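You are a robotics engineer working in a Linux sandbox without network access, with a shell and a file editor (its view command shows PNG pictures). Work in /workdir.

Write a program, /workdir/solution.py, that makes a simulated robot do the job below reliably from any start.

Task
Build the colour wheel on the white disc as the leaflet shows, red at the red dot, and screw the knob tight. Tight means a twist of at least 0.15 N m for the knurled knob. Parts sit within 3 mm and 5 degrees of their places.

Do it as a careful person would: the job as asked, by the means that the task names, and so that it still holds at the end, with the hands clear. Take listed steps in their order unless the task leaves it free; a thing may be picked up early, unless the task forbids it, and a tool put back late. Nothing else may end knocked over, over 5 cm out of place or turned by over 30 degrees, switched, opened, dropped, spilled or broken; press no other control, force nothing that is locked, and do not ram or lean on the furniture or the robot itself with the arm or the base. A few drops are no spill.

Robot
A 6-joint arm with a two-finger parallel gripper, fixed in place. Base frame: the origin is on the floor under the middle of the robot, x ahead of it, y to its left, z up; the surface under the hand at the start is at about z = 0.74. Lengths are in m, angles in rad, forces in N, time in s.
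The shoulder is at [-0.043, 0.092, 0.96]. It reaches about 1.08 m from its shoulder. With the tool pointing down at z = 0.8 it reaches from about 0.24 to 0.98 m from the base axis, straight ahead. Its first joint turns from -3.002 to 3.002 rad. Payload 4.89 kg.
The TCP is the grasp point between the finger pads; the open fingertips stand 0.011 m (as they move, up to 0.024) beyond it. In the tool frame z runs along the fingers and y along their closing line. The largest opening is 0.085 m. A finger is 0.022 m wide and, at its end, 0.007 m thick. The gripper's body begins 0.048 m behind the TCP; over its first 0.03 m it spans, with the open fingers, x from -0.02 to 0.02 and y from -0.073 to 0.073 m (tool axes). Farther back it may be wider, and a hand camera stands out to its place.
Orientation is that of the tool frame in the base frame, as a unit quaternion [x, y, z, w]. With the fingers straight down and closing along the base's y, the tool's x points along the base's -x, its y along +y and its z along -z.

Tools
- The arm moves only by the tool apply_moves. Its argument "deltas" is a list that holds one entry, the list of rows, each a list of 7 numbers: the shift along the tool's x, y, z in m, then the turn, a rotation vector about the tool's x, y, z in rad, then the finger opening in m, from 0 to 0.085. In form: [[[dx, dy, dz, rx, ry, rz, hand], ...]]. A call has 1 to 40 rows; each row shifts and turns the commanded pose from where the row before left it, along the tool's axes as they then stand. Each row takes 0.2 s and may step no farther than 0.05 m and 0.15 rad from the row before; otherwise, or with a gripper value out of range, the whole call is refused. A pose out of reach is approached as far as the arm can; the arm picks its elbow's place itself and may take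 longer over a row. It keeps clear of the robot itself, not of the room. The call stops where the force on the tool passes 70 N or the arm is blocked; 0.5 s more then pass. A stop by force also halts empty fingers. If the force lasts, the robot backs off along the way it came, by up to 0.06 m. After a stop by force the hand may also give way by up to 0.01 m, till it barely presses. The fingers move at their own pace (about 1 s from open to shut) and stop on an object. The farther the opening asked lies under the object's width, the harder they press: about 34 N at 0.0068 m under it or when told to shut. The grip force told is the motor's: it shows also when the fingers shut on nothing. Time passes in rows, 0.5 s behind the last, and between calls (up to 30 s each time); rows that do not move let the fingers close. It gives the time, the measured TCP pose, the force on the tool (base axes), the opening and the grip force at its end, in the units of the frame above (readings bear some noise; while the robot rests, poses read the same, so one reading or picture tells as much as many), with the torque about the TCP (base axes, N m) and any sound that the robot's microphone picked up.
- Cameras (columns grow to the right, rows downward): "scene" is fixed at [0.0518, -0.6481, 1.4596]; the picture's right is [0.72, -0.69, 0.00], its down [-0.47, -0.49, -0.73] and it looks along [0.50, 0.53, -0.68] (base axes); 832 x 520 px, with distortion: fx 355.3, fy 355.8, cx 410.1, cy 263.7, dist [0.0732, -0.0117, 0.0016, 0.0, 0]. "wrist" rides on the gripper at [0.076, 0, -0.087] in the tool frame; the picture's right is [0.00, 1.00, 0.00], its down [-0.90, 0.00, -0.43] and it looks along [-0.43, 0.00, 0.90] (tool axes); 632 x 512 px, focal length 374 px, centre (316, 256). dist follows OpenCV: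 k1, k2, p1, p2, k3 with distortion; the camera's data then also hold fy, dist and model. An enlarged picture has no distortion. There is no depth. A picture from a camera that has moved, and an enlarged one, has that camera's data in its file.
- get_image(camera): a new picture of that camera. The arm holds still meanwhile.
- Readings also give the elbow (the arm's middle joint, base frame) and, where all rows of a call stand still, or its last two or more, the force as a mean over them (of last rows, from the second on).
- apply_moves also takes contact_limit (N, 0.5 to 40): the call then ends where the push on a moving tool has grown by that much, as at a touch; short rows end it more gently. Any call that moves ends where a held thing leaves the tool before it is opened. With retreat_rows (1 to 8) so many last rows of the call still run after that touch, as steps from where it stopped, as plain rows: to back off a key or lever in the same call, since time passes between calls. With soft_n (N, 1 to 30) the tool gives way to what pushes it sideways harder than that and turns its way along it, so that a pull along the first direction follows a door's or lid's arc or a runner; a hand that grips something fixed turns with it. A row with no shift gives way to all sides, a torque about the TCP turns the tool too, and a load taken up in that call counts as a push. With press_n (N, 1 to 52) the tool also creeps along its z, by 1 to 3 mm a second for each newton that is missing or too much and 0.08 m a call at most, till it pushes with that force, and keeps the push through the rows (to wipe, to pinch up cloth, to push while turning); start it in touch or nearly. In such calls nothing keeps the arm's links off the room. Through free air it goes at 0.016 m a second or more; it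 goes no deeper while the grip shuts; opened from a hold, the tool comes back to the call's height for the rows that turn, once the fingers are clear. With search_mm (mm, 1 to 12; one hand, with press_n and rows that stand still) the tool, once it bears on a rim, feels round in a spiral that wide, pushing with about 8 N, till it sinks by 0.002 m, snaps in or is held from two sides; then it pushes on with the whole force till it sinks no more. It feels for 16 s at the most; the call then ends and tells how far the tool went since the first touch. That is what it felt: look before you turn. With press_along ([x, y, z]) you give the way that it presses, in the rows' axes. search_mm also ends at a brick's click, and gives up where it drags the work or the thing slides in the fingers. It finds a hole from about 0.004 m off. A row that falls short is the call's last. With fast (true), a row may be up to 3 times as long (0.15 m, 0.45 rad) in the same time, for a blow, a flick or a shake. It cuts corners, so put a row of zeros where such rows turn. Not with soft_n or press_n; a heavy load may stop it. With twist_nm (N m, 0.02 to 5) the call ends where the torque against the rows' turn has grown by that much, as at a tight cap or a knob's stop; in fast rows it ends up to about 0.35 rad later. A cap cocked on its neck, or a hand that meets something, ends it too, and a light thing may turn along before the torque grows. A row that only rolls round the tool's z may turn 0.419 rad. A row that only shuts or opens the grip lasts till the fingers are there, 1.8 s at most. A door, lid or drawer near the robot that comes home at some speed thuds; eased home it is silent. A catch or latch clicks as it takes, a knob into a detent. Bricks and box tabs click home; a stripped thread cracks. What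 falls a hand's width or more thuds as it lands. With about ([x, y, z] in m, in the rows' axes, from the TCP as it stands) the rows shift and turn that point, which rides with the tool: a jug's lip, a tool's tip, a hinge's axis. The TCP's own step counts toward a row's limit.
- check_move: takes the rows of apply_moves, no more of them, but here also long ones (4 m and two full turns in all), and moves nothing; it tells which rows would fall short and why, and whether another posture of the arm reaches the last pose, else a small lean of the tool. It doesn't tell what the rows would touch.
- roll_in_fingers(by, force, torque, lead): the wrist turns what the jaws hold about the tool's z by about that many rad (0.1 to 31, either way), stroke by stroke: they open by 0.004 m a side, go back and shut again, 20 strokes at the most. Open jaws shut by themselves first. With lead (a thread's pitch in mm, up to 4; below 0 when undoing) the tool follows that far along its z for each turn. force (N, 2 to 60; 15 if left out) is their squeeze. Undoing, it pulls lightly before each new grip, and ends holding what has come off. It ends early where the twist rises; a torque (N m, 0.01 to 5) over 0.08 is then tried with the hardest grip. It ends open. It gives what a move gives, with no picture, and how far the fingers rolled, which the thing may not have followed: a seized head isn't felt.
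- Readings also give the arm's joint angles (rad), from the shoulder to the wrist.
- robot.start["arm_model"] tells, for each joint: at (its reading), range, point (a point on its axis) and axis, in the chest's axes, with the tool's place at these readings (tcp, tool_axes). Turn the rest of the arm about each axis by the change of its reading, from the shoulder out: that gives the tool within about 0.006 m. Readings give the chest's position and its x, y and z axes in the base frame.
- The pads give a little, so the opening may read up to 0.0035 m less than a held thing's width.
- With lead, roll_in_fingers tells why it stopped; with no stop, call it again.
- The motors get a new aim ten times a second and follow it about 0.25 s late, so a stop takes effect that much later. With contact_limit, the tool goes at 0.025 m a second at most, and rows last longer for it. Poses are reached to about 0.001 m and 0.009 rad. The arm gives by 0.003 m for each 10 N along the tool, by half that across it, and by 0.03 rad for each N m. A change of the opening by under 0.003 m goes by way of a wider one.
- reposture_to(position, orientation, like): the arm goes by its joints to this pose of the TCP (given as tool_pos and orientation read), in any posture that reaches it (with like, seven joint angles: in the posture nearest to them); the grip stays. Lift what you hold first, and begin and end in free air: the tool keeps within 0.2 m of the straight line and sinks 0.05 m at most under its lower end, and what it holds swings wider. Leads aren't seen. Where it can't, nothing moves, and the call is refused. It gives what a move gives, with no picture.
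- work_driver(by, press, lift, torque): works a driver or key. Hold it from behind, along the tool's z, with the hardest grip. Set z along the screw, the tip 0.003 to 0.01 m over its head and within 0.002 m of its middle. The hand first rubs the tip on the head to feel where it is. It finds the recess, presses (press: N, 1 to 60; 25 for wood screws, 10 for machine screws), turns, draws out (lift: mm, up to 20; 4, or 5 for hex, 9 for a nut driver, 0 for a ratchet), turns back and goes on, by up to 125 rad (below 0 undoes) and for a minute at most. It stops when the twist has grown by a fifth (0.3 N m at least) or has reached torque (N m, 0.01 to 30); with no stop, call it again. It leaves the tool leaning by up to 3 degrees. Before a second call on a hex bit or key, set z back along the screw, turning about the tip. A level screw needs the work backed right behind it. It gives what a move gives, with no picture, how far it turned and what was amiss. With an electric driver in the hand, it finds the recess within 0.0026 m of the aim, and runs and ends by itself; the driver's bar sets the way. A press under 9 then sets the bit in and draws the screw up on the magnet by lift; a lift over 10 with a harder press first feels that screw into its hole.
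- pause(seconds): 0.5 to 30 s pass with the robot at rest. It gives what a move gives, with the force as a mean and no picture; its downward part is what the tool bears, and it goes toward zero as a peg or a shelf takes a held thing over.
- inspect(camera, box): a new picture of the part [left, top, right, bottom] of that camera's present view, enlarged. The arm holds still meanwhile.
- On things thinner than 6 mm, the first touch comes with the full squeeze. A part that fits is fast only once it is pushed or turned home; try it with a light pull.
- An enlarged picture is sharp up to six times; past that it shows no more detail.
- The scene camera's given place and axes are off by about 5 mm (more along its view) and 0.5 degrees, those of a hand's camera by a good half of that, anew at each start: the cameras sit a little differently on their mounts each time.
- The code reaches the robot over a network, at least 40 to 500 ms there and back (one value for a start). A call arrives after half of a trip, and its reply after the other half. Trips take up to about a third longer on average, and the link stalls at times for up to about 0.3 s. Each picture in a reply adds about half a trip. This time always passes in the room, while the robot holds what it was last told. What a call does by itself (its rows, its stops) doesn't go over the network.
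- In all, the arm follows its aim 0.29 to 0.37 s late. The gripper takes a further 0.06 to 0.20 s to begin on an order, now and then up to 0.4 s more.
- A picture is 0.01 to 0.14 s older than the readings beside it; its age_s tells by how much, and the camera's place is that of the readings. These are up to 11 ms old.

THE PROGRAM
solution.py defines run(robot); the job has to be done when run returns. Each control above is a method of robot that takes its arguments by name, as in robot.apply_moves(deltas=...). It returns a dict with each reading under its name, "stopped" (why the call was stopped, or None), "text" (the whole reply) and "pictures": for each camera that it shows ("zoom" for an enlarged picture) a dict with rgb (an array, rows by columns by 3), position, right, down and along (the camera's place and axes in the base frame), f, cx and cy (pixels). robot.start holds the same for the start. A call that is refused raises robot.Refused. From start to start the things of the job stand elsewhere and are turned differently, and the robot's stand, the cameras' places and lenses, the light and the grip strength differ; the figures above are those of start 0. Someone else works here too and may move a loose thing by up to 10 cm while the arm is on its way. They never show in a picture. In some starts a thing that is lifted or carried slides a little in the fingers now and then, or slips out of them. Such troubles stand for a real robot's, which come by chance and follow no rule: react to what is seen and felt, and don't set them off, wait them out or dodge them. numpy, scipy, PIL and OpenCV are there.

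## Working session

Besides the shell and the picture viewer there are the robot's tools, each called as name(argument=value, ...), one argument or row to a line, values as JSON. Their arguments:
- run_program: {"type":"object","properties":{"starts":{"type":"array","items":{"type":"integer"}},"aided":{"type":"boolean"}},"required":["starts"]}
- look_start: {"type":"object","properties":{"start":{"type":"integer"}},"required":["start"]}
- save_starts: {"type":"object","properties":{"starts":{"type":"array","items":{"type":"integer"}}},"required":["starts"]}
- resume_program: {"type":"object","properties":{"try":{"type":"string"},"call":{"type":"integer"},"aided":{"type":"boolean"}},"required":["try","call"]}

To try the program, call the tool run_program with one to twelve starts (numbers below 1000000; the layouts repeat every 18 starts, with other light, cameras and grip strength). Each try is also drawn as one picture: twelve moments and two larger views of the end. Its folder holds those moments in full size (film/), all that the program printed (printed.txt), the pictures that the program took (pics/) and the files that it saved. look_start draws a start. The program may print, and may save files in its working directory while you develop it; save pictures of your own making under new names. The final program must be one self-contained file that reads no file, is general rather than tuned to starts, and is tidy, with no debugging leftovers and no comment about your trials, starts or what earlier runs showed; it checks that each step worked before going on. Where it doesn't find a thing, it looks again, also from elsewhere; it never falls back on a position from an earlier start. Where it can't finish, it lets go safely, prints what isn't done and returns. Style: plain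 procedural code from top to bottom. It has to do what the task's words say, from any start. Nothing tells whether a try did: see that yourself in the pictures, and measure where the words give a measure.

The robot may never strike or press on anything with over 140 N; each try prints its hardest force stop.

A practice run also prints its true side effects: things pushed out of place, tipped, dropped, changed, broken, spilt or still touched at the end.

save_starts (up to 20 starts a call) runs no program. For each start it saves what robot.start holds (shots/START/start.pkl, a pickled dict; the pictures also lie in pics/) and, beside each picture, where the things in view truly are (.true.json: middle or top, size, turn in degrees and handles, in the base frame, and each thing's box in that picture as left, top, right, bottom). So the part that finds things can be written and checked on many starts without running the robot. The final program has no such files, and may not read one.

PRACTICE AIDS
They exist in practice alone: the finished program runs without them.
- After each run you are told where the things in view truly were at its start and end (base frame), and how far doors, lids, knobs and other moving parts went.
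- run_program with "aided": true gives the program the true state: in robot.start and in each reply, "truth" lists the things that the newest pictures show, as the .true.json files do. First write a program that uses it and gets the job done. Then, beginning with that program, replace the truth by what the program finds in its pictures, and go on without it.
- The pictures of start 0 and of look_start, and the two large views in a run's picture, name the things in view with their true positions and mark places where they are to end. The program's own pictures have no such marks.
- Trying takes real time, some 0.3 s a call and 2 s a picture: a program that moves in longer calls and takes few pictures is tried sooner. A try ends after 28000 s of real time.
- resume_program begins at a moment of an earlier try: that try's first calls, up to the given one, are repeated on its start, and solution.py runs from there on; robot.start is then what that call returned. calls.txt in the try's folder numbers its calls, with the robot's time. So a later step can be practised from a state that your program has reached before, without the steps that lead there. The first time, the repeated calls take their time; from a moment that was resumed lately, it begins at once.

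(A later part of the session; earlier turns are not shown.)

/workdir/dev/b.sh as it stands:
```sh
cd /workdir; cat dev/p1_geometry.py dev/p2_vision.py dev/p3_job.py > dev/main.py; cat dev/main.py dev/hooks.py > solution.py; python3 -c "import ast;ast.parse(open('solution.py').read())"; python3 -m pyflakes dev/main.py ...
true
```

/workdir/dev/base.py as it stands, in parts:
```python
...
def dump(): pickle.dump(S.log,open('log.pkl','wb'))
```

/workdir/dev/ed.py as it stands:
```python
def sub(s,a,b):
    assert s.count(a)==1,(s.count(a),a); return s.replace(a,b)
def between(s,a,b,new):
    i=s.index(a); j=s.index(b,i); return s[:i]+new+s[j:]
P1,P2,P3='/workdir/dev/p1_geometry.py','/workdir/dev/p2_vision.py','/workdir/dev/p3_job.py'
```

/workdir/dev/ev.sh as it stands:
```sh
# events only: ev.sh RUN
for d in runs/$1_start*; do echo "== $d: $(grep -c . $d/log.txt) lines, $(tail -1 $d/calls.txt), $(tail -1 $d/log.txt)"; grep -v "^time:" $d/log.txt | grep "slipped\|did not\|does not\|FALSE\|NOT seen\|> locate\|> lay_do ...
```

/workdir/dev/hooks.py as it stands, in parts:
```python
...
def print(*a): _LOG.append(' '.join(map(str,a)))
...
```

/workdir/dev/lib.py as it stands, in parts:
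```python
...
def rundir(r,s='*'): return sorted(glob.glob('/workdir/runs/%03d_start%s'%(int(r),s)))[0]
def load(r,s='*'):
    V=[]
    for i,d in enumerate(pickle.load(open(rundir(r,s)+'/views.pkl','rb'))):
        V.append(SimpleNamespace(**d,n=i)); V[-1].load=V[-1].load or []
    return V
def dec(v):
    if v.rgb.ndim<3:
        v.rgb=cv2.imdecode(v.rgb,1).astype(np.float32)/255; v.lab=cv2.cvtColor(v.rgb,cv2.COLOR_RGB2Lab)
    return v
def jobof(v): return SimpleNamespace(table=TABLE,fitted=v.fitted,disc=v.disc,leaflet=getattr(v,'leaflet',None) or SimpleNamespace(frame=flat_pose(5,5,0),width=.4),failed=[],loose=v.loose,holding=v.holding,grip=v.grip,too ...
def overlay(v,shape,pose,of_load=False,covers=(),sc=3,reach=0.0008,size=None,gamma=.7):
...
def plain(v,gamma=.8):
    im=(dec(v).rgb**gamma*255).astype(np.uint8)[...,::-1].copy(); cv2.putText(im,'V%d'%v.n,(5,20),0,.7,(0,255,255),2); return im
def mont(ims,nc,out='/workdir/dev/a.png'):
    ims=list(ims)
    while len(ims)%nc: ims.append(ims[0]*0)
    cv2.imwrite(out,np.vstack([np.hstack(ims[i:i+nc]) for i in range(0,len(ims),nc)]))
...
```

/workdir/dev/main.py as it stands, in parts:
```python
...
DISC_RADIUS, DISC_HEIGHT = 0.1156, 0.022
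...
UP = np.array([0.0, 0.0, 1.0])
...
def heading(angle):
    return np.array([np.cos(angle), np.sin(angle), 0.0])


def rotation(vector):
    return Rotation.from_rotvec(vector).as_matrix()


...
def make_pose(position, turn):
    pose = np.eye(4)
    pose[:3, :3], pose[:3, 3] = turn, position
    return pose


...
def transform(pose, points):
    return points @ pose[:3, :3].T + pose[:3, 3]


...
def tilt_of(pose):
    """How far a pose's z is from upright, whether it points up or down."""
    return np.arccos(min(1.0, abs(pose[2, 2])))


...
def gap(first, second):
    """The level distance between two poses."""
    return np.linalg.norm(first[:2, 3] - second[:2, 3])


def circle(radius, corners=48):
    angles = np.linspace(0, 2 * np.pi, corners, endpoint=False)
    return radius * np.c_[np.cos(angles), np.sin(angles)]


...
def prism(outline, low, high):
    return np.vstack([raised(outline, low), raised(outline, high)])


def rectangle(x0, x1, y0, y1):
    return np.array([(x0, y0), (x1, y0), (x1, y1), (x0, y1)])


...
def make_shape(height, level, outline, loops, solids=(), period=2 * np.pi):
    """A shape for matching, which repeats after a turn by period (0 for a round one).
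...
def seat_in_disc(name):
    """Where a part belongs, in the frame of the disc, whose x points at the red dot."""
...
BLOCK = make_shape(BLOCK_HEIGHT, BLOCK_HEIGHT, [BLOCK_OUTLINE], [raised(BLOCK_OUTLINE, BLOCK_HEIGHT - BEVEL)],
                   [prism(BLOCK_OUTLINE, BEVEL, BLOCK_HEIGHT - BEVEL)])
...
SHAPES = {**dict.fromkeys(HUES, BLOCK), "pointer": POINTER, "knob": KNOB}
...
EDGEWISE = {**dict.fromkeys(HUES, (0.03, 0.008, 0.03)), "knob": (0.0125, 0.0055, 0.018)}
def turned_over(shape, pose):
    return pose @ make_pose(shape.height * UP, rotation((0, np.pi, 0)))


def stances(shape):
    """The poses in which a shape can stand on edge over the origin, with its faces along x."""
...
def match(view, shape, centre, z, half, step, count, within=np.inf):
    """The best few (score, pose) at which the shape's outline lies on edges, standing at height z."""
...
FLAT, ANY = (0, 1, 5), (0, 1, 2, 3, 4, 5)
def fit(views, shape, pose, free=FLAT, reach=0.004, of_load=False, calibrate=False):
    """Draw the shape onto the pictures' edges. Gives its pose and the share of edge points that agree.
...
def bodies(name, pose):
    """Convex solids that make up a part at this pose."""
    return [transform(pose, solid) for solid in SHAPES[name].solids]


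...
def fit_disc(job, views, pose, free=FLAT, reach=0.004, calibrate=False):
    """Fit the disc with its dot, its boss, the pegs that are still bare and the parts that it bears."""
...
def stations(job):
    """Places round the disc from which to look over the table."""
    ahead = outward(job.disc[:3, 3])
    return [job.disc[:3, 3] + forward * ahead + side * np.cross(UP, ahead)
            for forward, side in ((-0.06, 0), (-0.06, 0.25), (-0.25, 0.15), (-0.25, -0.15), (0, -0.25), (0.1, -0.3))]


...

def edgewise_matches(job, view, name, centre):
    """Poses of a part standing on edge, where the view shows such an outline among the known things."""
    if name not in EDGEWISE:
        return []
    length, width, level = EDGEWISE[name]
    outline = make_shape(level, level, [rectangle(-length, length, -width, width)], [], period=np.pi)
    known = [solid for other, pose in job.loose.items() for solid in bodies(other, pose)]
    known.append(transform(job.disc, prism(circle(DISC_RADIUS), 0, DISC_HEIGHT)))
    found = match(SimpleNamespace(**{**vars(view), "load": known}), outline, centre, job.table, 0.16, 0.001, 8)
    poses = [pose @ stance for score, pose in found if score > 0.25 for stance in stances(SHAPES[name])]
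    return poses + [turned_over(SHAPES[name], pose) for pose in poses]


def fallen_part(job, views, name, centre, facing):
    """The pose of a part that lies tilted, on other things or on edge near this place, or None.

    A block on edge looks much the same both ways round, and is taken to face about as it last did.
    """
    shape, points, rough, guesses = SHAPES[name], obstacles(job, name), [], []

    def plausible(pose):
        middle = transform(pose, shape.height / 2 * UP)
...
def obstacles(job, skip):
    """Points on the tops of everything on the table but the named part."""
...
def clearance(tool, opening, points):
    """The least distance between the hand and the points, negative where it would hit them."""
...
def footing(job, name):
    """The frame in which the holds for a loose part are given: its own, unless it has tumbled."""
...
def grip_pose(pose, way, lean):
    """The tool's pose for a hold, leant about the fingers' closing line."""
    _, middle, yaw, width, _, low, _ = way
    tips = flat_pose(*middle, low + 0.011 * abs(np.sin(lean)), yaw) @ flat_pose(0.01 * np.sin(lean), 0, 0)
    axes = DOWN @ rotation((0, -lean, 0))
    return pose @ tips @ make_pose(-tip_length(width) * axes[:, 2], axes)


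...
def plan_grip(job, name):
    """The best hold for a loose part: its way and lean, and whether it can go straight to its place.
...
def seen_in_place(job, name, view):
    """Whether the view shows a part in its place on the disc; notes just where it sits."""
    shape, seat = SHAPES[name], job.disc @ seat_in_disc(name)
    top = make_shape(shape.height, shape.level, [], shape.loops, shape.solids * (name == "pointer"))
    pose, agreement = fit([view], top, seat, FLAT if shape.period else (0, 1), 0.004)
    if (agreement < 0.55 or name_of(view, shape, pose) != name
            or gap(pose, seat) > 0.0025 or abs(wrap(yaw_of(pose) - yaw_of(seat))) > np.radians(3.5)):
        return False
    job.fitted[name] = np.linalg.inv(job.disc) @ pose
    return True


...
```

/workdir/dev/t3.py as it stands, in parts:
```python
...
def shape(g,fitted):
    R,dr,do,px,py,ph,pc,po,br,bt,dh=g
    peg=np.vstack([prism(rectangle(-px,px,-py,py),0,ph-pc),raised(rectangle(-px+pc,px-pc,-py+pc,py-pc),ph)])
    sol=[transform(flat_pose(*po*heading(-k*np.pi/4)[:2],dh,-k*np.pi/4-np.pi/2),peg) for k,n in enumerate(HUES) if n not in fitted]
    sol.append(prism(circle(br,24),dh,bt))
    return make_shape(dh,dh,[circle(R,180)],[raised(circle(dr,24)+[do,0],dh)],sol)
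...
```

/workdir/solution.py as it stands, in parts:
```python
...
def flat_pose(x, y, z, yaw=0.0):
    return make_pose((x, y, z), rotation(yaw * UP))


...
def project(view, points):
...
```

```bash
cd /workdir && cat > dev/t27.py <<'E'
exec(open('/workdir/dev/lib.py').read())
from multiprocessing import Pool
TOP=make_shape(.016,.016,[],BLOCK.loops); RE=(0.001,0.0015,0.002,0.004)
rng=np.random.default_rng(0)
def stats(v,seat):
    out=[]
    for reach in RE:
        p,ag=fit([v],TOP,seat,FLAT,reach); out.append((ag,1000*gap(p,seat)))
    return out
def one(d):
    r,s=d.split('/')[-1].split('_start'); V=load(r,s); out=[]
    if not hasattr(V[0],'leaflet'): return []
    for v in V:
        if v.holding is None and v.fitted and abs(v.camera[2,3]-.99)<.012 and gap(v.camera,v.disc)<.12:
            job=jobof(dec(v)); p,ag=fit_disc(job,[v],job.disc)
            if ag<.55: continue
            T={t['name']:t for t in v.truth or []}
            for name in v.fitted:
                t=T.get(name+' colour block'); seat=p@seat_in_disc(name)
                if t:
                    out.append((r,s,v.n,name,t['tilt'],stats(v,seat)))
                    if rng.random()<.25:
                        a=rng.uniform(0,6.3); wrong=seat@make_pose((0,0,-.006),rotation(.22*heading(a)))
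                        out.append((r,s,v.n,name,-1,stats(v,wrong)))
    return out
if __name__=='__main__':
    D=[d for d in sorted(glob.glob('/workdir/runs/02[5-8]_start*')+glob.glob('/workdir/runs/03[3-6]_start*')+glob.glob('/workdir/runs/04[01]*')) if glob.glob(d+'/views.pkl')]
    with Pool(2) as P: R=sum(P.map(one,D,1),[])
    pickle.dump(R,open('/workdir/dev/seated.pkl','wb'))
    np.set_printoptions(suppress=True,precision=2,linewidth=150)
    A=np.array([r[5] for r in R if 0<=r[4]<2]); B=np.array([r[5] for r in R if r[4]<0])
    for k,reach in enumerate(RE):
        print(reach,'good ag',np.percentile(A[:,k,0],[0,.5,1,5,50]),'gap',np.percentile(A[:,k,1],[50,99,100]),'| wrong ag',np.percentile(B[:,k,0],[50,90,95,99,100]),len(A),len(B))
    for r in R:
        if r[4]>=2: print(r[:5],np.array(r[5]).tolist())
E
OMP_NUM_THREADS=1 timeout 570 python3 dev/t27.py
```

```text
0.001 good ag [0.61 0.68 0.71 0.82 0.99] gap [0.25 0.83 1.27] | wrong ag [0.44 0.57 0.6  0.67 0.69] 1106 268
0.0015 good ag [0.6  0.65 0.69 0.81 0.99] gap [0.25 0.92 1.27] | wrong ag [0.44 0.57 0.6  0.66 0.69] 1106 268
0.002 good ag [0.58 0.61 0.64 0.74 0.99] gap [0.25 1.22 1.35] | wrong ag [0.46 0.58 0.6  0.67 0.82] 1106 268
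0.004 good ag [0.55 0.6  0.6  0.64 0.97] gap [0.3  1.7  2.04] | wrong ag [0.54 0.64 0.67 0.72 0.81] 1106 268
('041', '64444', 35, 'red', 14) [[0.25842696629213485, 1.421497530734268], [0.2696629213483146, 1.3645633505522254], [0.2696629213483146, 1.3643010896620693], [0.5730337078651685, 3.2539913504578943]]
('041', '64444', 36, 'red', 14) [[0.449438202247191, 0.7052489656214533], [0.4606741573033708, 0.7221481554439722], [0.5955056179775281, 2.319539725400387], [0.5955056179775281, 2.3199445268983974]]
```

```bash
cd /workdir && cat > dev/rep.py <<'E'
exec(open('/workdir/dev/ed.py').read())
S={p:open(p).read() for p in (P1,P2,P3)}
def rep(a,b):
    hits=[p for p in S if a in S[p]]; assert len(hits)==1,(hits,a); S[hits[0]]=sub(S[hits[0]],a,b)
def rep_between(a,b,new):
    hits=[p for p in S if a in S[p]]; assert len(hits)==1,(hits,a); S[hits[0]]=between(S[hits[0]],a,b,new)
def save():
    for p in S: open(p,'w').write(S[p])
E
python3 - <<'E'
exec(open('/workdir/dev/rep.py').read())
rep('''    pose, agreement = fit([view], top, seat, FLAT if shape.period else (0, 1), 0.004)
    if (agreement < 0.55 or name_of''','''    reach, least = (0.001, 0.62) if shape is BLOCK else (0.004, 0.55)  # a block's neighbours are close by
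    pose, agreement = fit([view], top, seat, FLAT, reach)
    if (agreement < least or name_of''')
rep_between('def edgewise_matches(','def fallen_part(','''def edgewise_matches(job, view, name, centre):
    """Poses of a part standing on edge on the table or the disc, where the view shows such an outline."""
    if name not in EDGEWISE:
        return []
    length, width, level = EDGEWISE[name]
    outline = make_shape(level, level, [rectangle(-length, length, -width, width)], [], period=np.pi)
    known = [solid for other, pose in job.loose.items() for solid in bodies(other, pose)]
    known.append(transform(job.disc, prism(circle(DISC_RADIUS), 0, DISC_HEIGHT)))
    found = match(SimpleNamespace(**{**vars(view), "load": known}), outline, centre, job.table, 0.16, 0.001, 8)
    if np.linalg.norm((centre - job.disc[:3, 3])[:2]) < 0.15:
        known = [solid for other, place in job.fitted.items() for solid in bodies(other, job.disc @ place)]
        found += match(SimpleNamespace(**{**vars(view), "load": known}), outline, job.disc[:3, 3],
                       job.table + DISC_HEIGHT, 0.15, 0.001, 4, within=DISC_RADIUS)
    poses = [pose @ stance for score, pose in found if score > 0.25 for stance in stances(SHAPES[name])]
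    return poses + [turned_over(SHAPES[name], pose) for pose in poses]


''')
save()
E
sh dev/b.sh; cat > dev/t28.py <<'E'
exec(open('/workdir/dev/lib.py').read())
V=load(41,41)
print([(t['centre'],t['tilt'],t['yaw']) for t in V[41].truth if 'purple' in t['name']])
for a in (40,43):
    vs=[dec(v) for v in V[a:a+3]]; job=jobof(vs[-1]); job.table=.7399
    job.area=cv2.convexHull(np.float32([p[:2,3] for p in [V[12].disc,*V[12].loose.values()]]))
    t=time.time(); c=np.array([.7373,.3225,.92]) if a==40 else stations(job)[0]
    p=fallen_part(job,vs,'purple',c,UP); print(a,None if p is None else (transform(p,.008*UP).round(4),np.degrees(tilt_of(p)).round(1),p[:3,2].round(2),fit(vs,BLOCK,p,ANY)[1]),round(time.time()-t))
    if p is not None:
        job.loose={**job.loose,'purple':p}; way,lean,direct=plan_grip(job,'purple'); g=grip_pose(footing(job,'purple'),way,lean)
        print(way,lean,'clearance',clearance(g,way[4],obstacles(job,'purple')))
        mont([overlay(v,BLOCK,p,size=(400,400)) for v in vs],3)
E
python3 dev/t28.py
```

```text
[([0.79, 0.294, 0.786], 90, -168.0)]
40 (array([0.7909, 0.2943, 0.7861]), np.float64(89.8), array([ 0.21, -0.98, -0.  ]), 0.9158163265306123) 43
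(0, (0, 0), 0, 0.016, 0.03, 0.025, False) 0.0 clearance 0.006478345258043916
43 (array([0.7908, 0.2945, 0.7863]), np.float64(89.8), array([ 0.2 , -0.98, -0.  ]), 0.9438775510204082) 36
(0, (0, 0), 0, 0.016, 0.03, 0.025, False) 0.0 clearance 0.006315380501818235
```

```bash
cd /workdir && python3 - <<'E'
exec(open('/workdir/dev/lib.py').read())
import base64
V=load(41,41); v=V[41]
st=dict(table=.7399,mount=v.mount,white=v.white,disc=v.disc,leaflet=v.leaflet,fitted=v.fitted,loose={**v.loose,'purple':flat_pose(.737,.322,.92)},area=cv2.convexHull(np.float32([p[:2,3] for p in [V[12].disc,*V[12].loose.values()]])))
open('/workdir/solution.py','a').write('''
import base64 as _b64
def calibrate(job): vars(job).update(_pk.loads(_b64.b64decode(%r)))
def survey(job): pass
'''%base64.b64encode(pickle.dumps(st)))
E
grep -n "_N *=\|_R *=" -r runs/032_start*/solution.py | head -3; tail -3 runs/032_start*/solution.py | head -4
```

```text
runs/032_start27/solution.py:1330:_STOP=False; _N={'*':1,'pointer':2,'knob':3}; _R={'*':(.09,.16),'pointer':(0,.2),'knob':(0,.2)}
runs/032_start28/solution.py:1330:_STOP=False; _N={'*':1,'pointer':2,'knob':3}; _R={'*':(.09,.16),'pointer':(0,.2),'knob':(0,.2)}
runs/032_start29/solution.py:1330:_STOP=False; _N={'*':1,'pointer':2,'knob':3}; _R={'*':(.09,.16),'pointer':(0,.2),'knob':(0,.2)}tail: option used in invalid context -- 3
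```

resume_program(
  try="041_start41",
  call=266,
  aided=true,
)

```text
start 41: the program ran to its end; ended at 1678 s after 304 calls; force stops 0; side effects: none; picture: runs/042_start41/film.png
truly, at the start (base frame, m): wheel disc middle [0.746, 0.342, 0.773], turned -50.0 degrees; red colour block middle [0.817, 0.14, 0.748], turned -41.0 degrees; orange colour block middle [0.659, 0.514, 0.748], turned -50.0 degrees; yellow colour block middle [1.025, 0.218, 0.748], turned -54.0 degrees; green colour block middle [0.401, 0.216, 0.748], turned -67.0 degrees; teal colour block middle [0.668, 0.107, 0.748], turned 65.0 degrees; blue colour block middle [0.561, 0.62, 0.748], turned 84.0 degrees; purple colour block middle [0.494, 0.497, 0.748], turned 71.0 degrees; pink colour block middle [0.919, 0.11, 0.748], turned -123.0 degrees; three-armed pointer middle [0.538, 0.223, 0.747], turned 44.0 degrees; knurled knob middle [0.652, 0.199, 0.748], turned 180.0 degrees
truly, at the end (base frame, m): wheel disc middle [0.747, 0.34, 0.773], turned -50.0 degrees; red colour block middle [0.697, 0.298, 0.77], turned 129.0 degrees; orange colour block middle [0.682, 0.346, 0.77], turned 85.0 degrees; yellow colour block middle [0.706, 0.391, 0.77], turned 40.0 degrees; green colour block middle [0.754, 0.406, 0.77], turned -5.0 degrees; teal colour block middle [0.798, 0.382, 0.77], turned -50.0 degrees; blue colour block middle [0.813, 0.334, 0.77], turned -95.0 degrees; purple colour block middle [0.789, 0.289, 0.77], turned -140.0 degrees; pink colour block middle [0.741, 0.274, 0.77], turned 175.0 degrees; three-armed pointer middle [0.759, 0.335, 0.786], turned 70.0 degrees; knurled knob middle [0.747, 0.34, 0.801], turned -180.0 degrees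; leaflet middle [0.925, 0.529, 0.873], turned -45.0 degrees; thumb nut middle [1.025, 0.042, 0.748], turned -45.0 degrees
['the wheel is built and the knob is tight']
```

```bash
cd /workdir && sh dev/ev.sh 042 80; head -12 runs/042_start41/log.txt | cut -c1-160; sed -n '1p;260,270p' runs/042_start41/calls.txt | tr '\n' ';'; wc -l runs/042_start41/calls.txt
```

```text
== runs/042_start41: 300 lines, 570 1677.3 s apply_moves, cpu 178 pictures 59
> locate (purple) t=705;fallen_part (purple) = None;fallen_part (purple) = None;> find_disc () t=792;! t=797 <775.6 311.3 948.6 y-157.4 t0.7> F [-1.3, 0.4, 1.0] w 0.0404 stopped in ;the purple part slipped out of the fingers;hover FALSE None <0.7 0.0 34.0 y-0.2 t1.1>;> locate (purple) t=806;fallen_part (purple) = <788.7 305.6 768.2 y-151.1 t13.5>;> lay_down () t=871;> locate (purple) t=884;NOT seen_in_place yellow;NOT seen_in_place green;NOT seen_in_place teal;NOT seen_in_place blue;NOT seen_in_place yellow;NOT seen_in_place green;NOT seen_in_place teal;NOT seen_in_place blue;NOT seen_in_place yellow;NOT seen_in_place green;NOT seen_in_place teal;NOT seen_in_place blue;the yellow part does not sit in its place;the green part does not sit in its place;the teal part does not sit in its place;the blue part does not sit in its place;> locate (yellow) t=952;fallen_part (yellow) = <733.8 377.9 766.4 y96.2 t9.4>;> lay_down () t=1024;> locate (yellow) t=1037;> locate (green) t=1095;fallen_part (green) = None;hover FALSE green <3.0 0.2 26.5 y-180.0 t4.6>;> lay_down () t=1160;> locate (green) t=1173;the wheel is built and the knob is tight;
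> fit_part (purple) t=702
  > pick_up (purple) t=702
    plan_grip (purple) = ((0, (0, 0), 0, 0.0520, 0.0630, 0.0040, True), 0.0000, False)
    measure purple V0 <737.6 321.1 920.0 y6.0 t0.0> d [ 0.6 -0.9  0. ] [0. 0. 6.] ag 0.11
    > locate (purple) t=705
      parts_in (0.2800) = {pink:<920.6 109.6 739.9 y-122.8 t0.0>, knob:<652.6 198.7 739.9 y0.0 t0.0>}
      parts_in (0.2800) = {pointer:<501.3 136.8 739.9 y61.0 t0.0>, knob:<652.2 198.4 739.9 y0.0 t0.0>, pink:<920.2 109.0 739.9 y-122.8 t0.0>}
      parts_in (0.2800) = {knob:<652.3 199.0 739.9 y0.0 t0.0>}
      fallen_part (purple) = None
      parts_in (0.3800) = {pink:<920.7 109.5 739.9 y-122.5 t0.0>, knob:<652.8 198.7 739.9 y0.0 t0.0>}
      parts_in (0.3800) = {pointer:<501.5 136.9 739.9 y61.3 t0.0>, knob:<652.4 198.6 739.9 y0.0 t0.0>, pink:<920.0 109.4 739.9 y-123.0 t0.0>}
      parts_in (0.3800) = {pointer:<501.5 137.7 739.9 y61.2 t0.0>, knob:<652.0 199.1 739.9 y0.0 t0.0>}
1 0.2 s get_image;260 680.1 s apply_moves;261 680.5 s get_image;262 686.5 s apply_moves;263 687.0 s get_image;264 695.3 s apply_moves;265 695.7 s get_image;266 701.5 s apply_moves;267 705.4 s apply_moves;268 705.8 s get_image;269 708.5 s apply_moves;270 709.0 s get_image;570 runs/042_start41/calls.txt
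```

```bash
cd /workdir && grep -n "NOT seen\|seen_in_place (V" runs/042_start41/log.txt | head -16 | cut -c1-140; python3 - <<'E'
exec(open('/workdir/dev/lib.py').read())
V=load(42,41); last=None; pick=[]
for v in V:
    T={t['name']:t for t in v.truth or []}
    s=[(n[:2],T[n+' colour block']['centre'][2],T[n+' colour block']['tilt']) for n in ('yellow','green','teal','blue') if n+' colour block' in T]
    if len(s)==4 and s!=last: print(v.n,v.holding,s,T['wheel disc']['centre'][:2]); last=s
k=next(i for i,v in enumerate(V) if v.holding=='purple')
mont([cv2.resize(plain(v),(350,284)) for v in V[k:k+12]],4)
E
```

```text
67:  fit seen_in_place (V19) <696.3 299.4 761.9 y129.7 t0.0> d [-0.1 -0.2  0. ] [ 0.   0.  -0.3] ag 1.00 
68:  fit seen_in_place (V19) <680.8 347.5 761.9 y84.8 t0.0> d [-0.1  0.1  0. ] [ 0.   0.  -0.2] ag 1.00 
69:  fit seen_in_place (V19) <704.3 392.4 761.9 y39.9 t0.0> d [0. 0. 0.] [0. 0. 0.] ag 0.00 
70:  NOT seen_in_place yellow
71:  fit seen_in_place (V19) <752.5 407.5 761.9 y-5.1 t0.0> d [0. 0. 0.] [0. 0. 0.] ag 0.00 
72:  NOT seen_in_place green
73:  fit seen_in_place (V19) <797.3 384.2 761.9 y-50.1 t0.0> d [-0. -0.  0.] [ 0.  0. -0.] ag 0.00 
74:  NOT seen_in_place teal
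75:  fit seen_in_place (V19) <812.4 336.0 761.9 y-95.1 t0.0> d [0. 0. 0.] [0. 0. 0.] ag 0.00 
76:  NOT seen_in_place blue
77:  fit seen_in_place (V19) <789.0 290.8 761.9 y-140.4 t0.0> d [0.2 0.3 0. ] [ 0.   0.  -0.4] ag 0.84 
79:  fit seen_in_place (V20) <704.0 392.5 761.9 y40.0 t0.0> d [0. 0. 0.] [0. 0. 0.] ag 0.00 
80:  NOT seen_in_place yellow
81:  fit seen_in_place (V20) <752.2 407.6 761.9 y-5.0 t0.0> d [0. 0. 0.] [ 0.  0. -0.] ag 0.00 
82:  NOT seen_in_place green
83:  fit seen_in_place (V20) <797.0 384.3 761.9 y-50.0 t0.0> d [0. 0. 0.] [ 0.  0. -0.] ag 0.00 
0 None [('ye', 0.782, 12), ('gr', 0.748, 0), ('te', 0.748, 0), ('bl', 0.748, 0)] [0.746, 0.342]
9 purple [('ye', 0.774, 9), ('gr', 0.748, 0), ('te', 0.748, 0), ('bl', 0.748, 0)] [0.746, 0.342]
27 None [('ye', 0.748, 0), ('gr', 0.748, 0), ('te', 0.748, 0), ('bl', 0.748, 0)] [0.748, 0.34]
29 yellow [('ye', 0.798, 0), ('gr', 0.748, 0), ('te', 0.748, 0), ('bl', 0.748, 0)] [0.748, 0.34]
30 None [('ye', 0.77, 0), ('gr', 0.748, 0), ('te', 0.748, 0), ('bl', 0.748, 0)] [0.748, 0.34]
38 green [('ye', 0.77, 0), ('gr', 0.796, 4), ('te', 0.748, 0), ('bl', 0.748, 0)] [0.748, 0.34]
39 None [('ye', 0.77, 0), ('gr', 0.748, 0), ('te', 0.748, 0), ('bl', 0.748, 0)] [0.748, 0.34]
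41 green [('ye', 0.77, 0), ('gr', 0.797, 0), ('te', 0.748, 0), ('bl', 0.748, 0)] [0.748, 0.34]
42 None [('ye', 0.77, 0), ('gr', 0.77, 0), ('te', 0.748, 0), ('bl', 0.748, 0)] [0.748, 0.34]
44 teal [('ye', 0.77, 0), ('gr', 0.77, 0), ('te', 0.792, 1), ('bl', 0.748, 0)] [0.748, 0.34]
45 None [('ye', 0.77, 0), ('gr', 0.77, 0), ('te', 0.77, 0), ('bl', 0.748, 0)] [0.748, 0.34]
47 blue [('ye', 0.77, 0), ('gr', 0.77, 0), ('te', 0.77, 0), ('bl', 0.79, 0)] [0.748, 0.34]
48 None [('ye', 0.77, 0), ('gr', 0.77, 0), ('te', 0.77, 0), ('bl', 0.77, 0)] [0.748, 0.34]
```

View /workdir/dev/a.png

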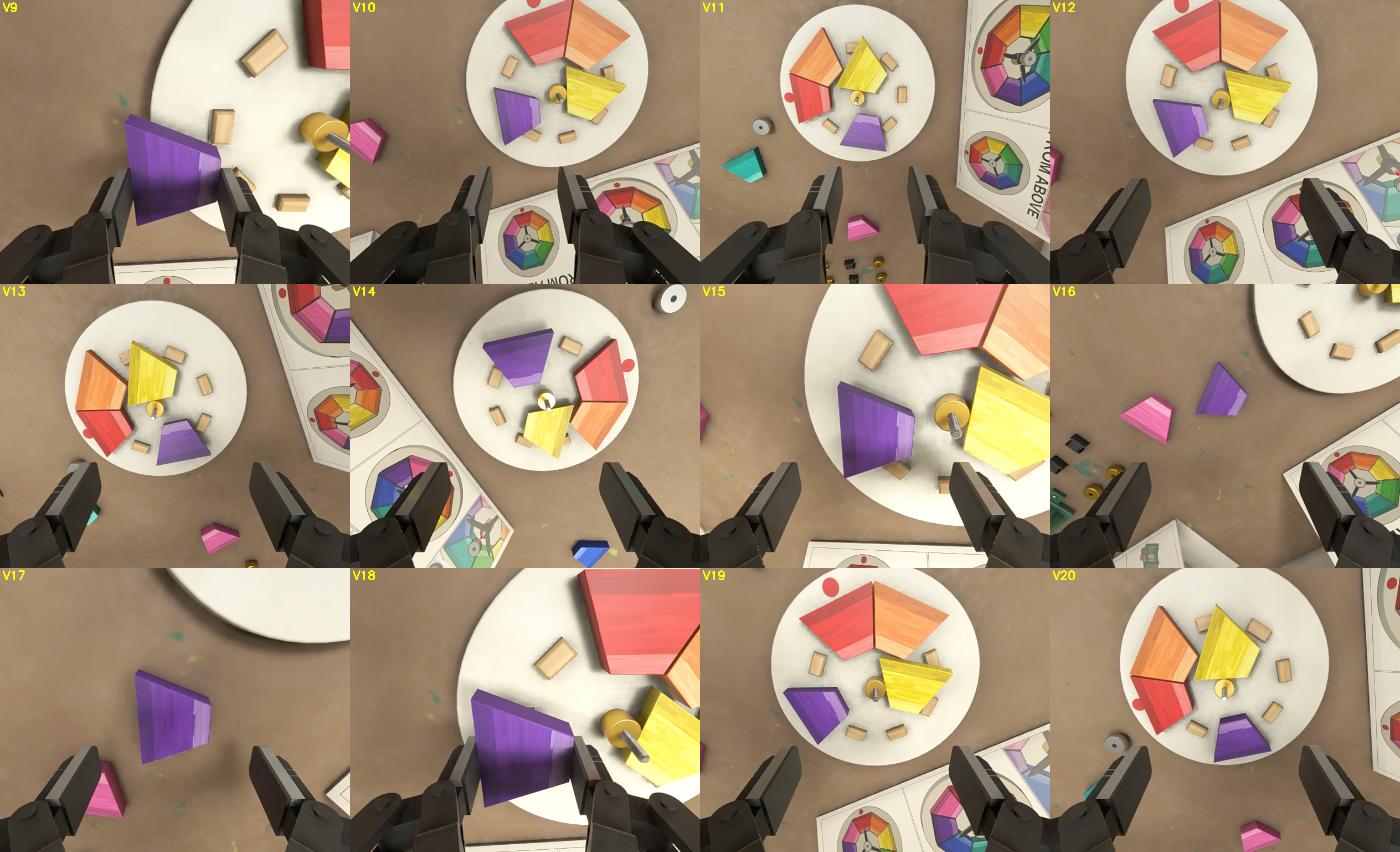

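```bash
cd /workdir && sh dev/b.sh; cat dev/drop.py >> solution.py; printf "\n_STOP=False; _N={'*':1,'pointer':1,'knob':2}; _R={'*':(.05,.16),'pointer':(0,.2),'knob':(0,.05)}\n" >> solution.py
```

```text
(no output)
```

run_program(
  starts=[45,46,47,48],
  aided=true,
)

```text
start 45: the program ran to its end; ended at 2438 s after 784 calls; force stops 0; side effects: none; picture: runs/043_start45/film.png
truly, at the start (base frame, m): wheel disc middle [0.301, 0.788, 0.773], turned -3.0 degrees; red colour block middle [0.619, 0.684, 0.748], turned 38.0 degrees; orange colour block middle [0.066, 0.78, 0.748], turned 44.0 degrees; yellow colour block middle [0.673, 0.813, 0.748], turned 5.0 degrees; green colour block middle [0.207, 0.565, 0.748], turned -59.0 degrees; teal colour block middle [0.483, 0.546, 0.748], turned 63.0 degrees; blue colour block middle [0.049, 0.907, 0.748], turned 97.0 degrees; purple colour block middle [0.12, 0.663, 0.748], turned -13.0 degrees; pink colour block middle [0.549, 0.826, 0.748], turned 167.0 degrees; three-armed pointer middle [0.335, 0.545, 0.747], turned -142.0 degrees; knurled knob middle [0.504, 0.725, 0.748], turned 9.0 degrees
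truly, at the end (base frame, m): wheel disc middle [0.301, 0.788, 0.773], turned -3.0 degrees; red colour block middle [0.297, 0.722, 0.77], turned 177.0 degrees; orange colour block middle [0.252, 0.744, 0.77], turned 132.0 degrees; yellow colour block middle [0.235, 0.792, 0.77], turned 87.0 degrees; green colour block middle [0.257, 0.837, 0.77], turned 42.0 degrees; teal colour block middle [0.305, 0.854, 0.77], turned -4.0 degrees; blue colour block middle [0.35, 0.832, 0.77], turned -48.0 degrees; purple colour block middle [0.367, 0.784, 0.77], turned -93.0 degrees; pink colour block middle [0.345, 0.739, 0.77], turned -138.0 degrees; three-armed pointer middle [0.288, 0.789, 0.786], turned -98.0 degrees; knurled knob middle [0.325, 0.777, 0.777], turned -175.0 degrees; pressure block middle [0.745, 0.685, 0.747], turned 4.0 degrees; thumb nut middle [0.745, 0.755, 0.748], turned 0.0 degrees; brass spacer middle [0.745, 0.62, 0.746], turned -5.0 degrees; pressure block middle [0.805, 0.685, 0.747], turned -4.0 degrees; thumb nut middle [0.805, 0.755, 0.748], turned 0.0 degrees
['stopped: the knob part was not found; not done: knob']

start 46: the program ran to its end; ended at 1721 s after 598 calls; force stops 0; side effects: none; picture: runs/043_start46/film.png
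truly, at the start (base frame, m): wheel disc middle [0.781, 0.478, 0.773], turned -45.0 degrees; red colour block middle [0.847, 0.143, 0.748], turned 25.0 degrees; orange colour block middle [0.555, 0.222, 0.748], turned 150.0 degrees; yellow colour block middle [1.011, 0.26, 0.748], turned -133.0 degrees; green colour block middle [0.523, 0.399, 0.748], turned -24.0 degrees; teal colour block middle [0.721, 0.142, 0.748], turned 138.0 degrees; blue colour block middle [0.619, 0.699, 0.748], turned -61.0 degrees; purple colour block middle [0.504, 0.529, 0.748], turned -166.0 degrees; pink colour block middle [0.972, 0.395, 0.748], turned -1.0 degrees; three-armed pointer middle [0.655, 0.334, 0.747], turned -156.0 degrees; knurled knob middle [0.827, 0.254, 0.748], turned 149.0 degrees
truly, at the end (base frame, m): wheel disc middle [0.781, 0.478, 0.773], turned -45.0 degrees; red colour block middle [0.735, 0.431, 0.77], turned 135.0 degrees; orange colour block middle [0.715, 0.477, 0.77], turned 90.0 degrees; yellow colour block middle [0.734, 0.524, 0.77], turned 45.0 degrees; green colour block middle [0.781, 0.543, 0.77], turned 0.0 degrees; teal colour block middle [0.827, 0.525, 0.77], turned -45.0 degrees; blue colour block middle [0.847, 0.478, 0.77], turned -89.0 degrees; purple colour block middle [0.828, 0.431, 0.77], turned -134.0 degrees; pink colour block middle [0.781, 0.411, 0.77], turned -180.0 degrees; three-armed pointer middle [0.778, 0.491, 0.786], turned -167.0 degrees; knurled knob middle [0.789, 0.459, 0.776], turned -179.0 degrees; pressure block middle [1.011, 0.099, 0.747], turned -41.0 degrees; thumb nut middle [1.061, 0.149, 0.748], turned -45.0 degrees; brass spacer middle [0.965, 0.053, 0.746], turned -50.0 degrees; pressure block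 middle [1.054, 0.057, 0.747], turned -49.0 degrees; thumb nut middle [1.103, 0.107, 0.748], turned -45.0 degrees
['stopped: the knob part was not found; not done: knob']

start 47: the program ran to its end; ended at 2890 s after 864 calls; force stops 0; side effects: none; picture: runs/043_start47/film.png
truly, at the start (base frame, m): wheel disc middle [0.691, -0.183, 0.773], turned -91.0 degrees; red colour block middle [0.597, -0.364, 0.748], turned -97.0 degrees; orange colour block middle [0.767, -0.001, 0.748], turned -127.0 degrees; yellow colour block middle [0.592, -0.515, 0.748], turned -32.0 degrees; green colour block middle [0.488, 0.028, 0.748], turned -123.0 degrees; teal colour block middle [0.416, -0.166, 0.748], turned 83.0 degrees; blue colour block middle [0.727, 0.125, 0.748], turned -29.0 degrees; purple colour block middle [0.606, -0.001, 0.748], turned -73.0 degrees; pink colour block middle [0.69, -0.413, 0.748], turned -78.0 degrees; three-armed pointer middle [0.505, -0.205, 0.747], turned 90.0 degrees; knurled knob middle [0.468, -0.358, 0.748], turned -176.0 degrees
truly, at the end (base frame, m): wheel disc middle [0.673, -0.192, 0.773], turned -91.0 degrees; red colour block middle [0.607, -0.191, 0.77], turned 89.0 degrees; orange colour block middle [0.627, -0.145, 0.77], turned 44.0 degrees; yellow colour block middle [0.674, -0.126, 0.77], turned -1.0 degrees; green colour block middle [0.72, -0.146, 0.77], turned -46.0 degrees; teal colour block middle [0.739, -0.193, 0.77], turned -91.0 degrees; blue colour block middle [0.719, -0.239, 0.77], turned -136.0 degrees; purple colour block middle [0.672, -0.258, 0.77], turned 179.0 degrees; pink colour block middle [0.626, -0.238, 0.77], turned 134.0 degrees; three-armed pointer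 middle [0.672, -0.205, 0.786], turned -2.0 degrees; knurled knob middle [0.651, -0.212, 0.777], turned -13.0 degrees; leaflet middle [0.929, -0.18, 0.873], turned -90.0 degrees; thumb nut middle [0.655, -0.595, 0.748], turned -90.0 degrees; pressure block middle [0.585, -0.595, 0.747], turned -86.0 degrees; brass spacer middle [0.52, -0.595, 0.746], turned -95.0 degrees
["stopped: the knob part lies out of the hand's reach; not done: knob"]

start 48: the program ran to its end; ended at 1825 s after 648 calls; force stops 0; side effects: none; picture: runs/043_start48/film.png
truly, at the start (base frame, m): wheel disc middle [0.347, 0.719, 0.773], turned 4.0 degrees; red colour block middle [0.522, 0.543, 0.748], turned 72.0 degrees; orange colour block middle [0.151, 0.667, 0.748], turned -15.0 degrees; yellow colour block middle [0.638, 0.852, 0.748], turned 40.0 degrees; green colour block middle [0.127, 0.475, 0.748], turned 32.0 degrees; teal colour block middle [0.388, 0.465, 0.748], turned 81.0 degrees; blue colour block middle [0.062, 0.878, 0.748], turned -80.0 degrees; purple colour block middle [0.017, 0.616, 0.748], turned 92.0 degrees; pink colour block middle [0.568, 0.756, 0.748], turned 171.0 degrees; three-armed pointer middle [0.266, 0.495, 0.747], turned -80.0 degrees; knurled knob middle [0.589, 0.554, 0.748], turned -5.0 degrees
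truly, at the end (base frame, m): wheel disc middle [0.346, 0.719, 0.773], turned 4.0 degrees; red colour block middle [0.35, 0.653, 0.77], turned -176.0 degrees; orange colour block middle [0.303, 0.67, 0.77], turned 139.0 degrees; yellow colour block middle [0.281, 0.715, 0.77], turned 94.0 degrees; green colour block middle [0.297, 0.763, 0.77], turned 49.0 degrees; teal colour block middle [0.342, 0.785, 0.77], turned 4.0 degrees; blue colour block middle [0.39, 0.769, 0.77], turned -41.0 degrees; purple colour block middle [0.412, 0.723, 0.77], turned -86.0 degrees; pink colour block middle [0.396, 0.676, 0.77], turned -131.0 degrees; three-armed pointer middle [0.335, 0.725, 0.786], turned -116.0 degrees; knurled knob middle [0.346, 0.719, 0.801], turned 90.0 degrees; leaflet middle [0.345, 0.965, 0.873], turned -1.0 degrees; thumb nut middle [0.745, 0.705, 0.748], turned 0.0 degrees
['the wheel is built and the knob is tight']
```

```bash
cd /workdir && for s in 45 46 47 48; do echo "== $s"; awk '/fit_part \(knob/{p=1} p{print}' runs/043_start$s/log.txt | grep "DROP\|fallen\|did not\|plan_grip\|does not\|stopped:" | sed 's/^ *//' | uniq -c | cut -c1-150 | head -16; done; python3 - <<'E'
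exec(open('/workdir/dev/lib.py').read())
import re
ims=[]
for s in (45,46,47):
    V=load(43,s); n=int(re.findall(r'DROP knob V(\d+)',open(rundir(43,s)+'/log.txt').read())[-1])
    for v in V[n+1:n+4]:
        im=cv2.resize(plain(v),None,fx=2,fy=2,interpolation=cv2.INTER_CUBIC); c=project(v,v.disc[:3,3]+.03*UP)*2
        ims.append(cv2.getRectSubPix(im,(330,280),tuple(map(float,c))))
mont(ims,3)
R=[]
for d in glob.glob('/workdir/runs/0*_start*'):
    if not glob.glob(d+'/views.pkl') or '_dropped' in open(d+'/solution.py').read() or '_knocked' in open(d+'/solution.py').read(): continue
    L=open(d+'/log.txt').read().split('\n'); disc=None
    for l in L:
        m=re.search(r'fit fit_disc .*? <(\S+) (\S+) ',l)
        if m: disc=np.array(m.groups(),float)
        m=re.search(r'! t=\d+ <(\S+) (\S+) (\S+) .*left the tool',l)
        if m and disc is not None: R.append(round(np.linalg.norm(np.array(m.groups()[:2],float)-disc)))
print('distance from the disc at natural slips',sorted(R))
E
```

```text
== 45
      1 plan_grip (knob) = ((0, (0, 0), 1.0472, 0.0275, 0.0400, 0.0030, True), 0.0000, True)
      1 DROP knob V115 from 83 r=73 [0.37, 0.764, 0.786] tilt 0 [0.778, 0.794]
      1 fallen_part (knob) = <370.3 765.2 778.7 y0.1 t1.6>
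      1 plan_grip (knob) = ((0, (0, 0), 1.0472, 0.0275, 0.0400, 0.0030, True), 0.0000, False)
      1 plan_grip (knob) = ((0, (0, 0), 1.0472, 0.0275, 0.0400, 0.0030, True), 0.0000, True)
      1 DROP knob V123 from 85 r=26 [0.325, 0.777, 0.777] tilt 134 [0.757, 0.797]
      1 fallen_part (knob) = None
      1 fallen_part (knob) = <324.5 785.7 767.8 y10.8 t41.2>
      1 plan_grip (knob) = ((0, (0, 0), 1.5708, 0.0275, 0.0400, 0.0030, True), -0.5760, False)
      1 plan_grip (knob) = ((0, (0, 0), 1.5708, 0.0275, 0.0400, 0.0030, True), -0.7854, False)
      1 the fingers did not get hold of the knob part
      1 fallen_part (knob) = None
      1 fallen_part (knob) = <323.9 785.3 768.4 y5.9 t41.7>
      1 plan_grip (knob) = ((0, (0, 0), 2.0944, 0.0275, 0.0400, 0.0030, True), -0.6807, False)
      1 fallen_part (knob) = None
      1 fallen_part (knob) = <324.0 785.7 768.1 y6.7 t42.8>
== 46
      1 plan_grip (knob) = ((0, (0, 0), 0.0000, 0.0275, 0.0400, 0.0030, True), 0.0000, True)
      1 DROP knob V98 from 85 r=20 [0.789, 0.459, 0.776] tilt 90 [0.759, 0.792]
      7 fallen_part (knob) = None
      1 stopped: the knob part was not found; not done: knob
== 47
      1 plan_grip (knob) = ((0, (0, 0), 5.2360, 0.0275, 0.0400, 0.0030, True), 0.0000, True)
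      1 DROP knob V108 from 84 r=51 [0.652, -0.215, 0.786] tilt 0 [0.778, 0.794]
      1 fallen_part (knob) = <651.8 -214.7 778.4 y12.4 t1.0>
      1 plan_grip (knob) = ((0, (0, 0), 5.2360, 0.0275, 0.0400, 0.0030, True), 0.0000, False)
      1 plan_grip (knob) = ((0, (0, 0), 5.2360, 0.0275, 0.0400, 0.0030, True), 0.0000, True)
      1 DROP knob V116 from 85 r=30 [0.668, -0.201, 0.778] tilt 131 [0.758, 0.798]
      1 fallen_part (knob) = <664.8 -202.0 764.5 y3.3 t11.8>
      1 plan_grip (knob) = ((0, (0, 0), 4.1888, 0.0275, 0.0400, 0.0030, True), 0.0000, False)
      1 fallen_part (knob) = None
      1 fallen_part (knob) = <661.4 -206.4 771.4 y6.7 t44.7>
      1 plan_grip (knob) = ((0, (0, 0), 0.5236, 0.0275, 0.0400, 0.0030, True), 0.7854, False)
      1 fallen_part (knob) = None
      1 fallen_part (knob) = <661.7 -206.3 771.1 y-5.4 t43.1>
      1 plan_grip (knob) = ((0, (0, 0), 0.0000, 0.0275, 0.0400, 0.0030, True), 0.3142, False)
      1 plan_grip (knob) = ((0, (0, 0), 3.1416, 0.0275, 0.0400, 0.0030, True), -0.7854, False)
      1 the fingers did not get hold of the knob part
== 48
      1 plan_grip (knob) = ((0, (0, 0), 0.5236, 0.0275, 0.0400, 0.0030, True), 0.0000, True)
      1 DROP knob V98 from 83 r=43 [0.383, 0.697, 0.786] tilt 0 [0.778, 0.794]
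      1 fallen_part (knob) = <382.3 697.0 778.9 y56.8 t1.2>
      1 plan_grip (knob) = ((0, (0, 0), 5.7596, 0.0275, 0.0400, 0.0030, True), 0.0000, False)
      1 plan_grip (knob) = ((0, (0, 0), 0.5236, 0.0275, 0.0400, 0.0030, True), 0.0000, True)
      1 DROP knob V106 from 84 r=67 [0.408, 0.693, 0.786] tilt 0 [0.778, 0.794]
      1 fallen_part (knob) = <407.4 692.9 779.0 y-13.1 t0.5>
      1 plan_grip (knob) = ((0, (0, 0), 1.0472, 0.0275, 0.0400, 0.0030, True), 0.0000, False)
      1 plan_grip (knob) = ((0, (0, 0), 0.5236, 0.0275, 0.0400, 0.0030, True), 0.0000, True)
      1 ! t=1783 <345.9 718.5 824.3 y-95.8 t0.5> F [-0.6, 0.0, -0.3] w 0.0424 the twist at the wrist rose to the torque asked for ['fingers rolled: 4.
      1 ! t=1797 <345.9 718.6 824.4 y-100.5 t0.5> F [-0.9, 0.0, 0.2] w 0.0413 the twist at the wrist rose to the torque asked for ['fingers rolled: 0.
      1 ! t=1810 <345.9 718.7 824.6 y-103.6 t0.3> F [-0.1, -0.3, -0.2] w 0.0413 the twist at the wrist rose to the torque asked for ['fingers rolled: Traceback (most recent call last):
  File "<stdin>", line 13, in <module>
FileNotFoundError: [Errno 2] No such file or directory: '/workdir/runs/015_start0/log.txt'
```

View /workdir/dev/a.png

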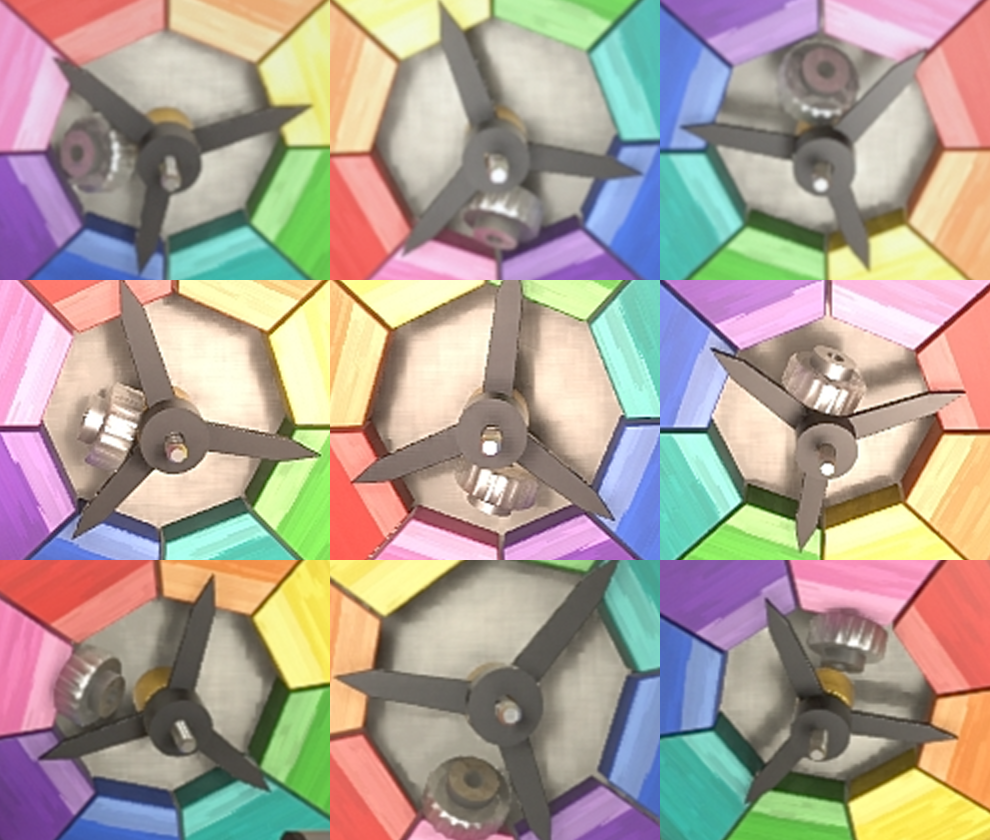

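```bash
cd /workdir && python3 - <<'E'
import glob,re,numpy as np
R=[];n=0
for d in sorted(glob.glob('/workdir/runs/0*_start*')):
    if not glob.glob(d+'/log.txt'): continue
    src=open(d+'/solution.py').read()
    if '_dropped' in src or 'tumble' in src.lower().split('development hooks')[-1]: continue
    L=open(d+'/log.txt').read().split('\n'); disc=None; n+=sum('> put_in' in l or '> lay_down' in l for l in L)
    for i,l in enumerate(L):
        m=re.search(r'fit fit_disc .*? <(\S+) (\S+) ',l)
        if m: disc=np.array(m.groups(),float)
        m=re.search(r'! t=\d+ <(\S+) (\S+) (\S+) .*?(row \d+).*left the tool',l)
        if m and disc is not None:
            part=re.search(r'the (\w+) part slipped',' '.join(L[i:i+8]))
            R.append((round(np.linalg.norm(np.array(m.groups()[:2],float)-disc)),part and part.group(1),m.group(4),round(float(m.group(3)))))
print(n,'carries;',sorted(R))
E
```

```text
515 carries; [(23, 'purple', 'row 6', 947), (24, 'purple', 'row 6', 949), (45, 'teal', 'row 19', 841), (65, 'purple', 'row 16', 841), (91, 'yellow', 'row 8', 818), (113, 'purple', 'row 8', 800), (171, 'knob', 'row 3', 795), (186, 'teal', 'row 8', 795)]
```

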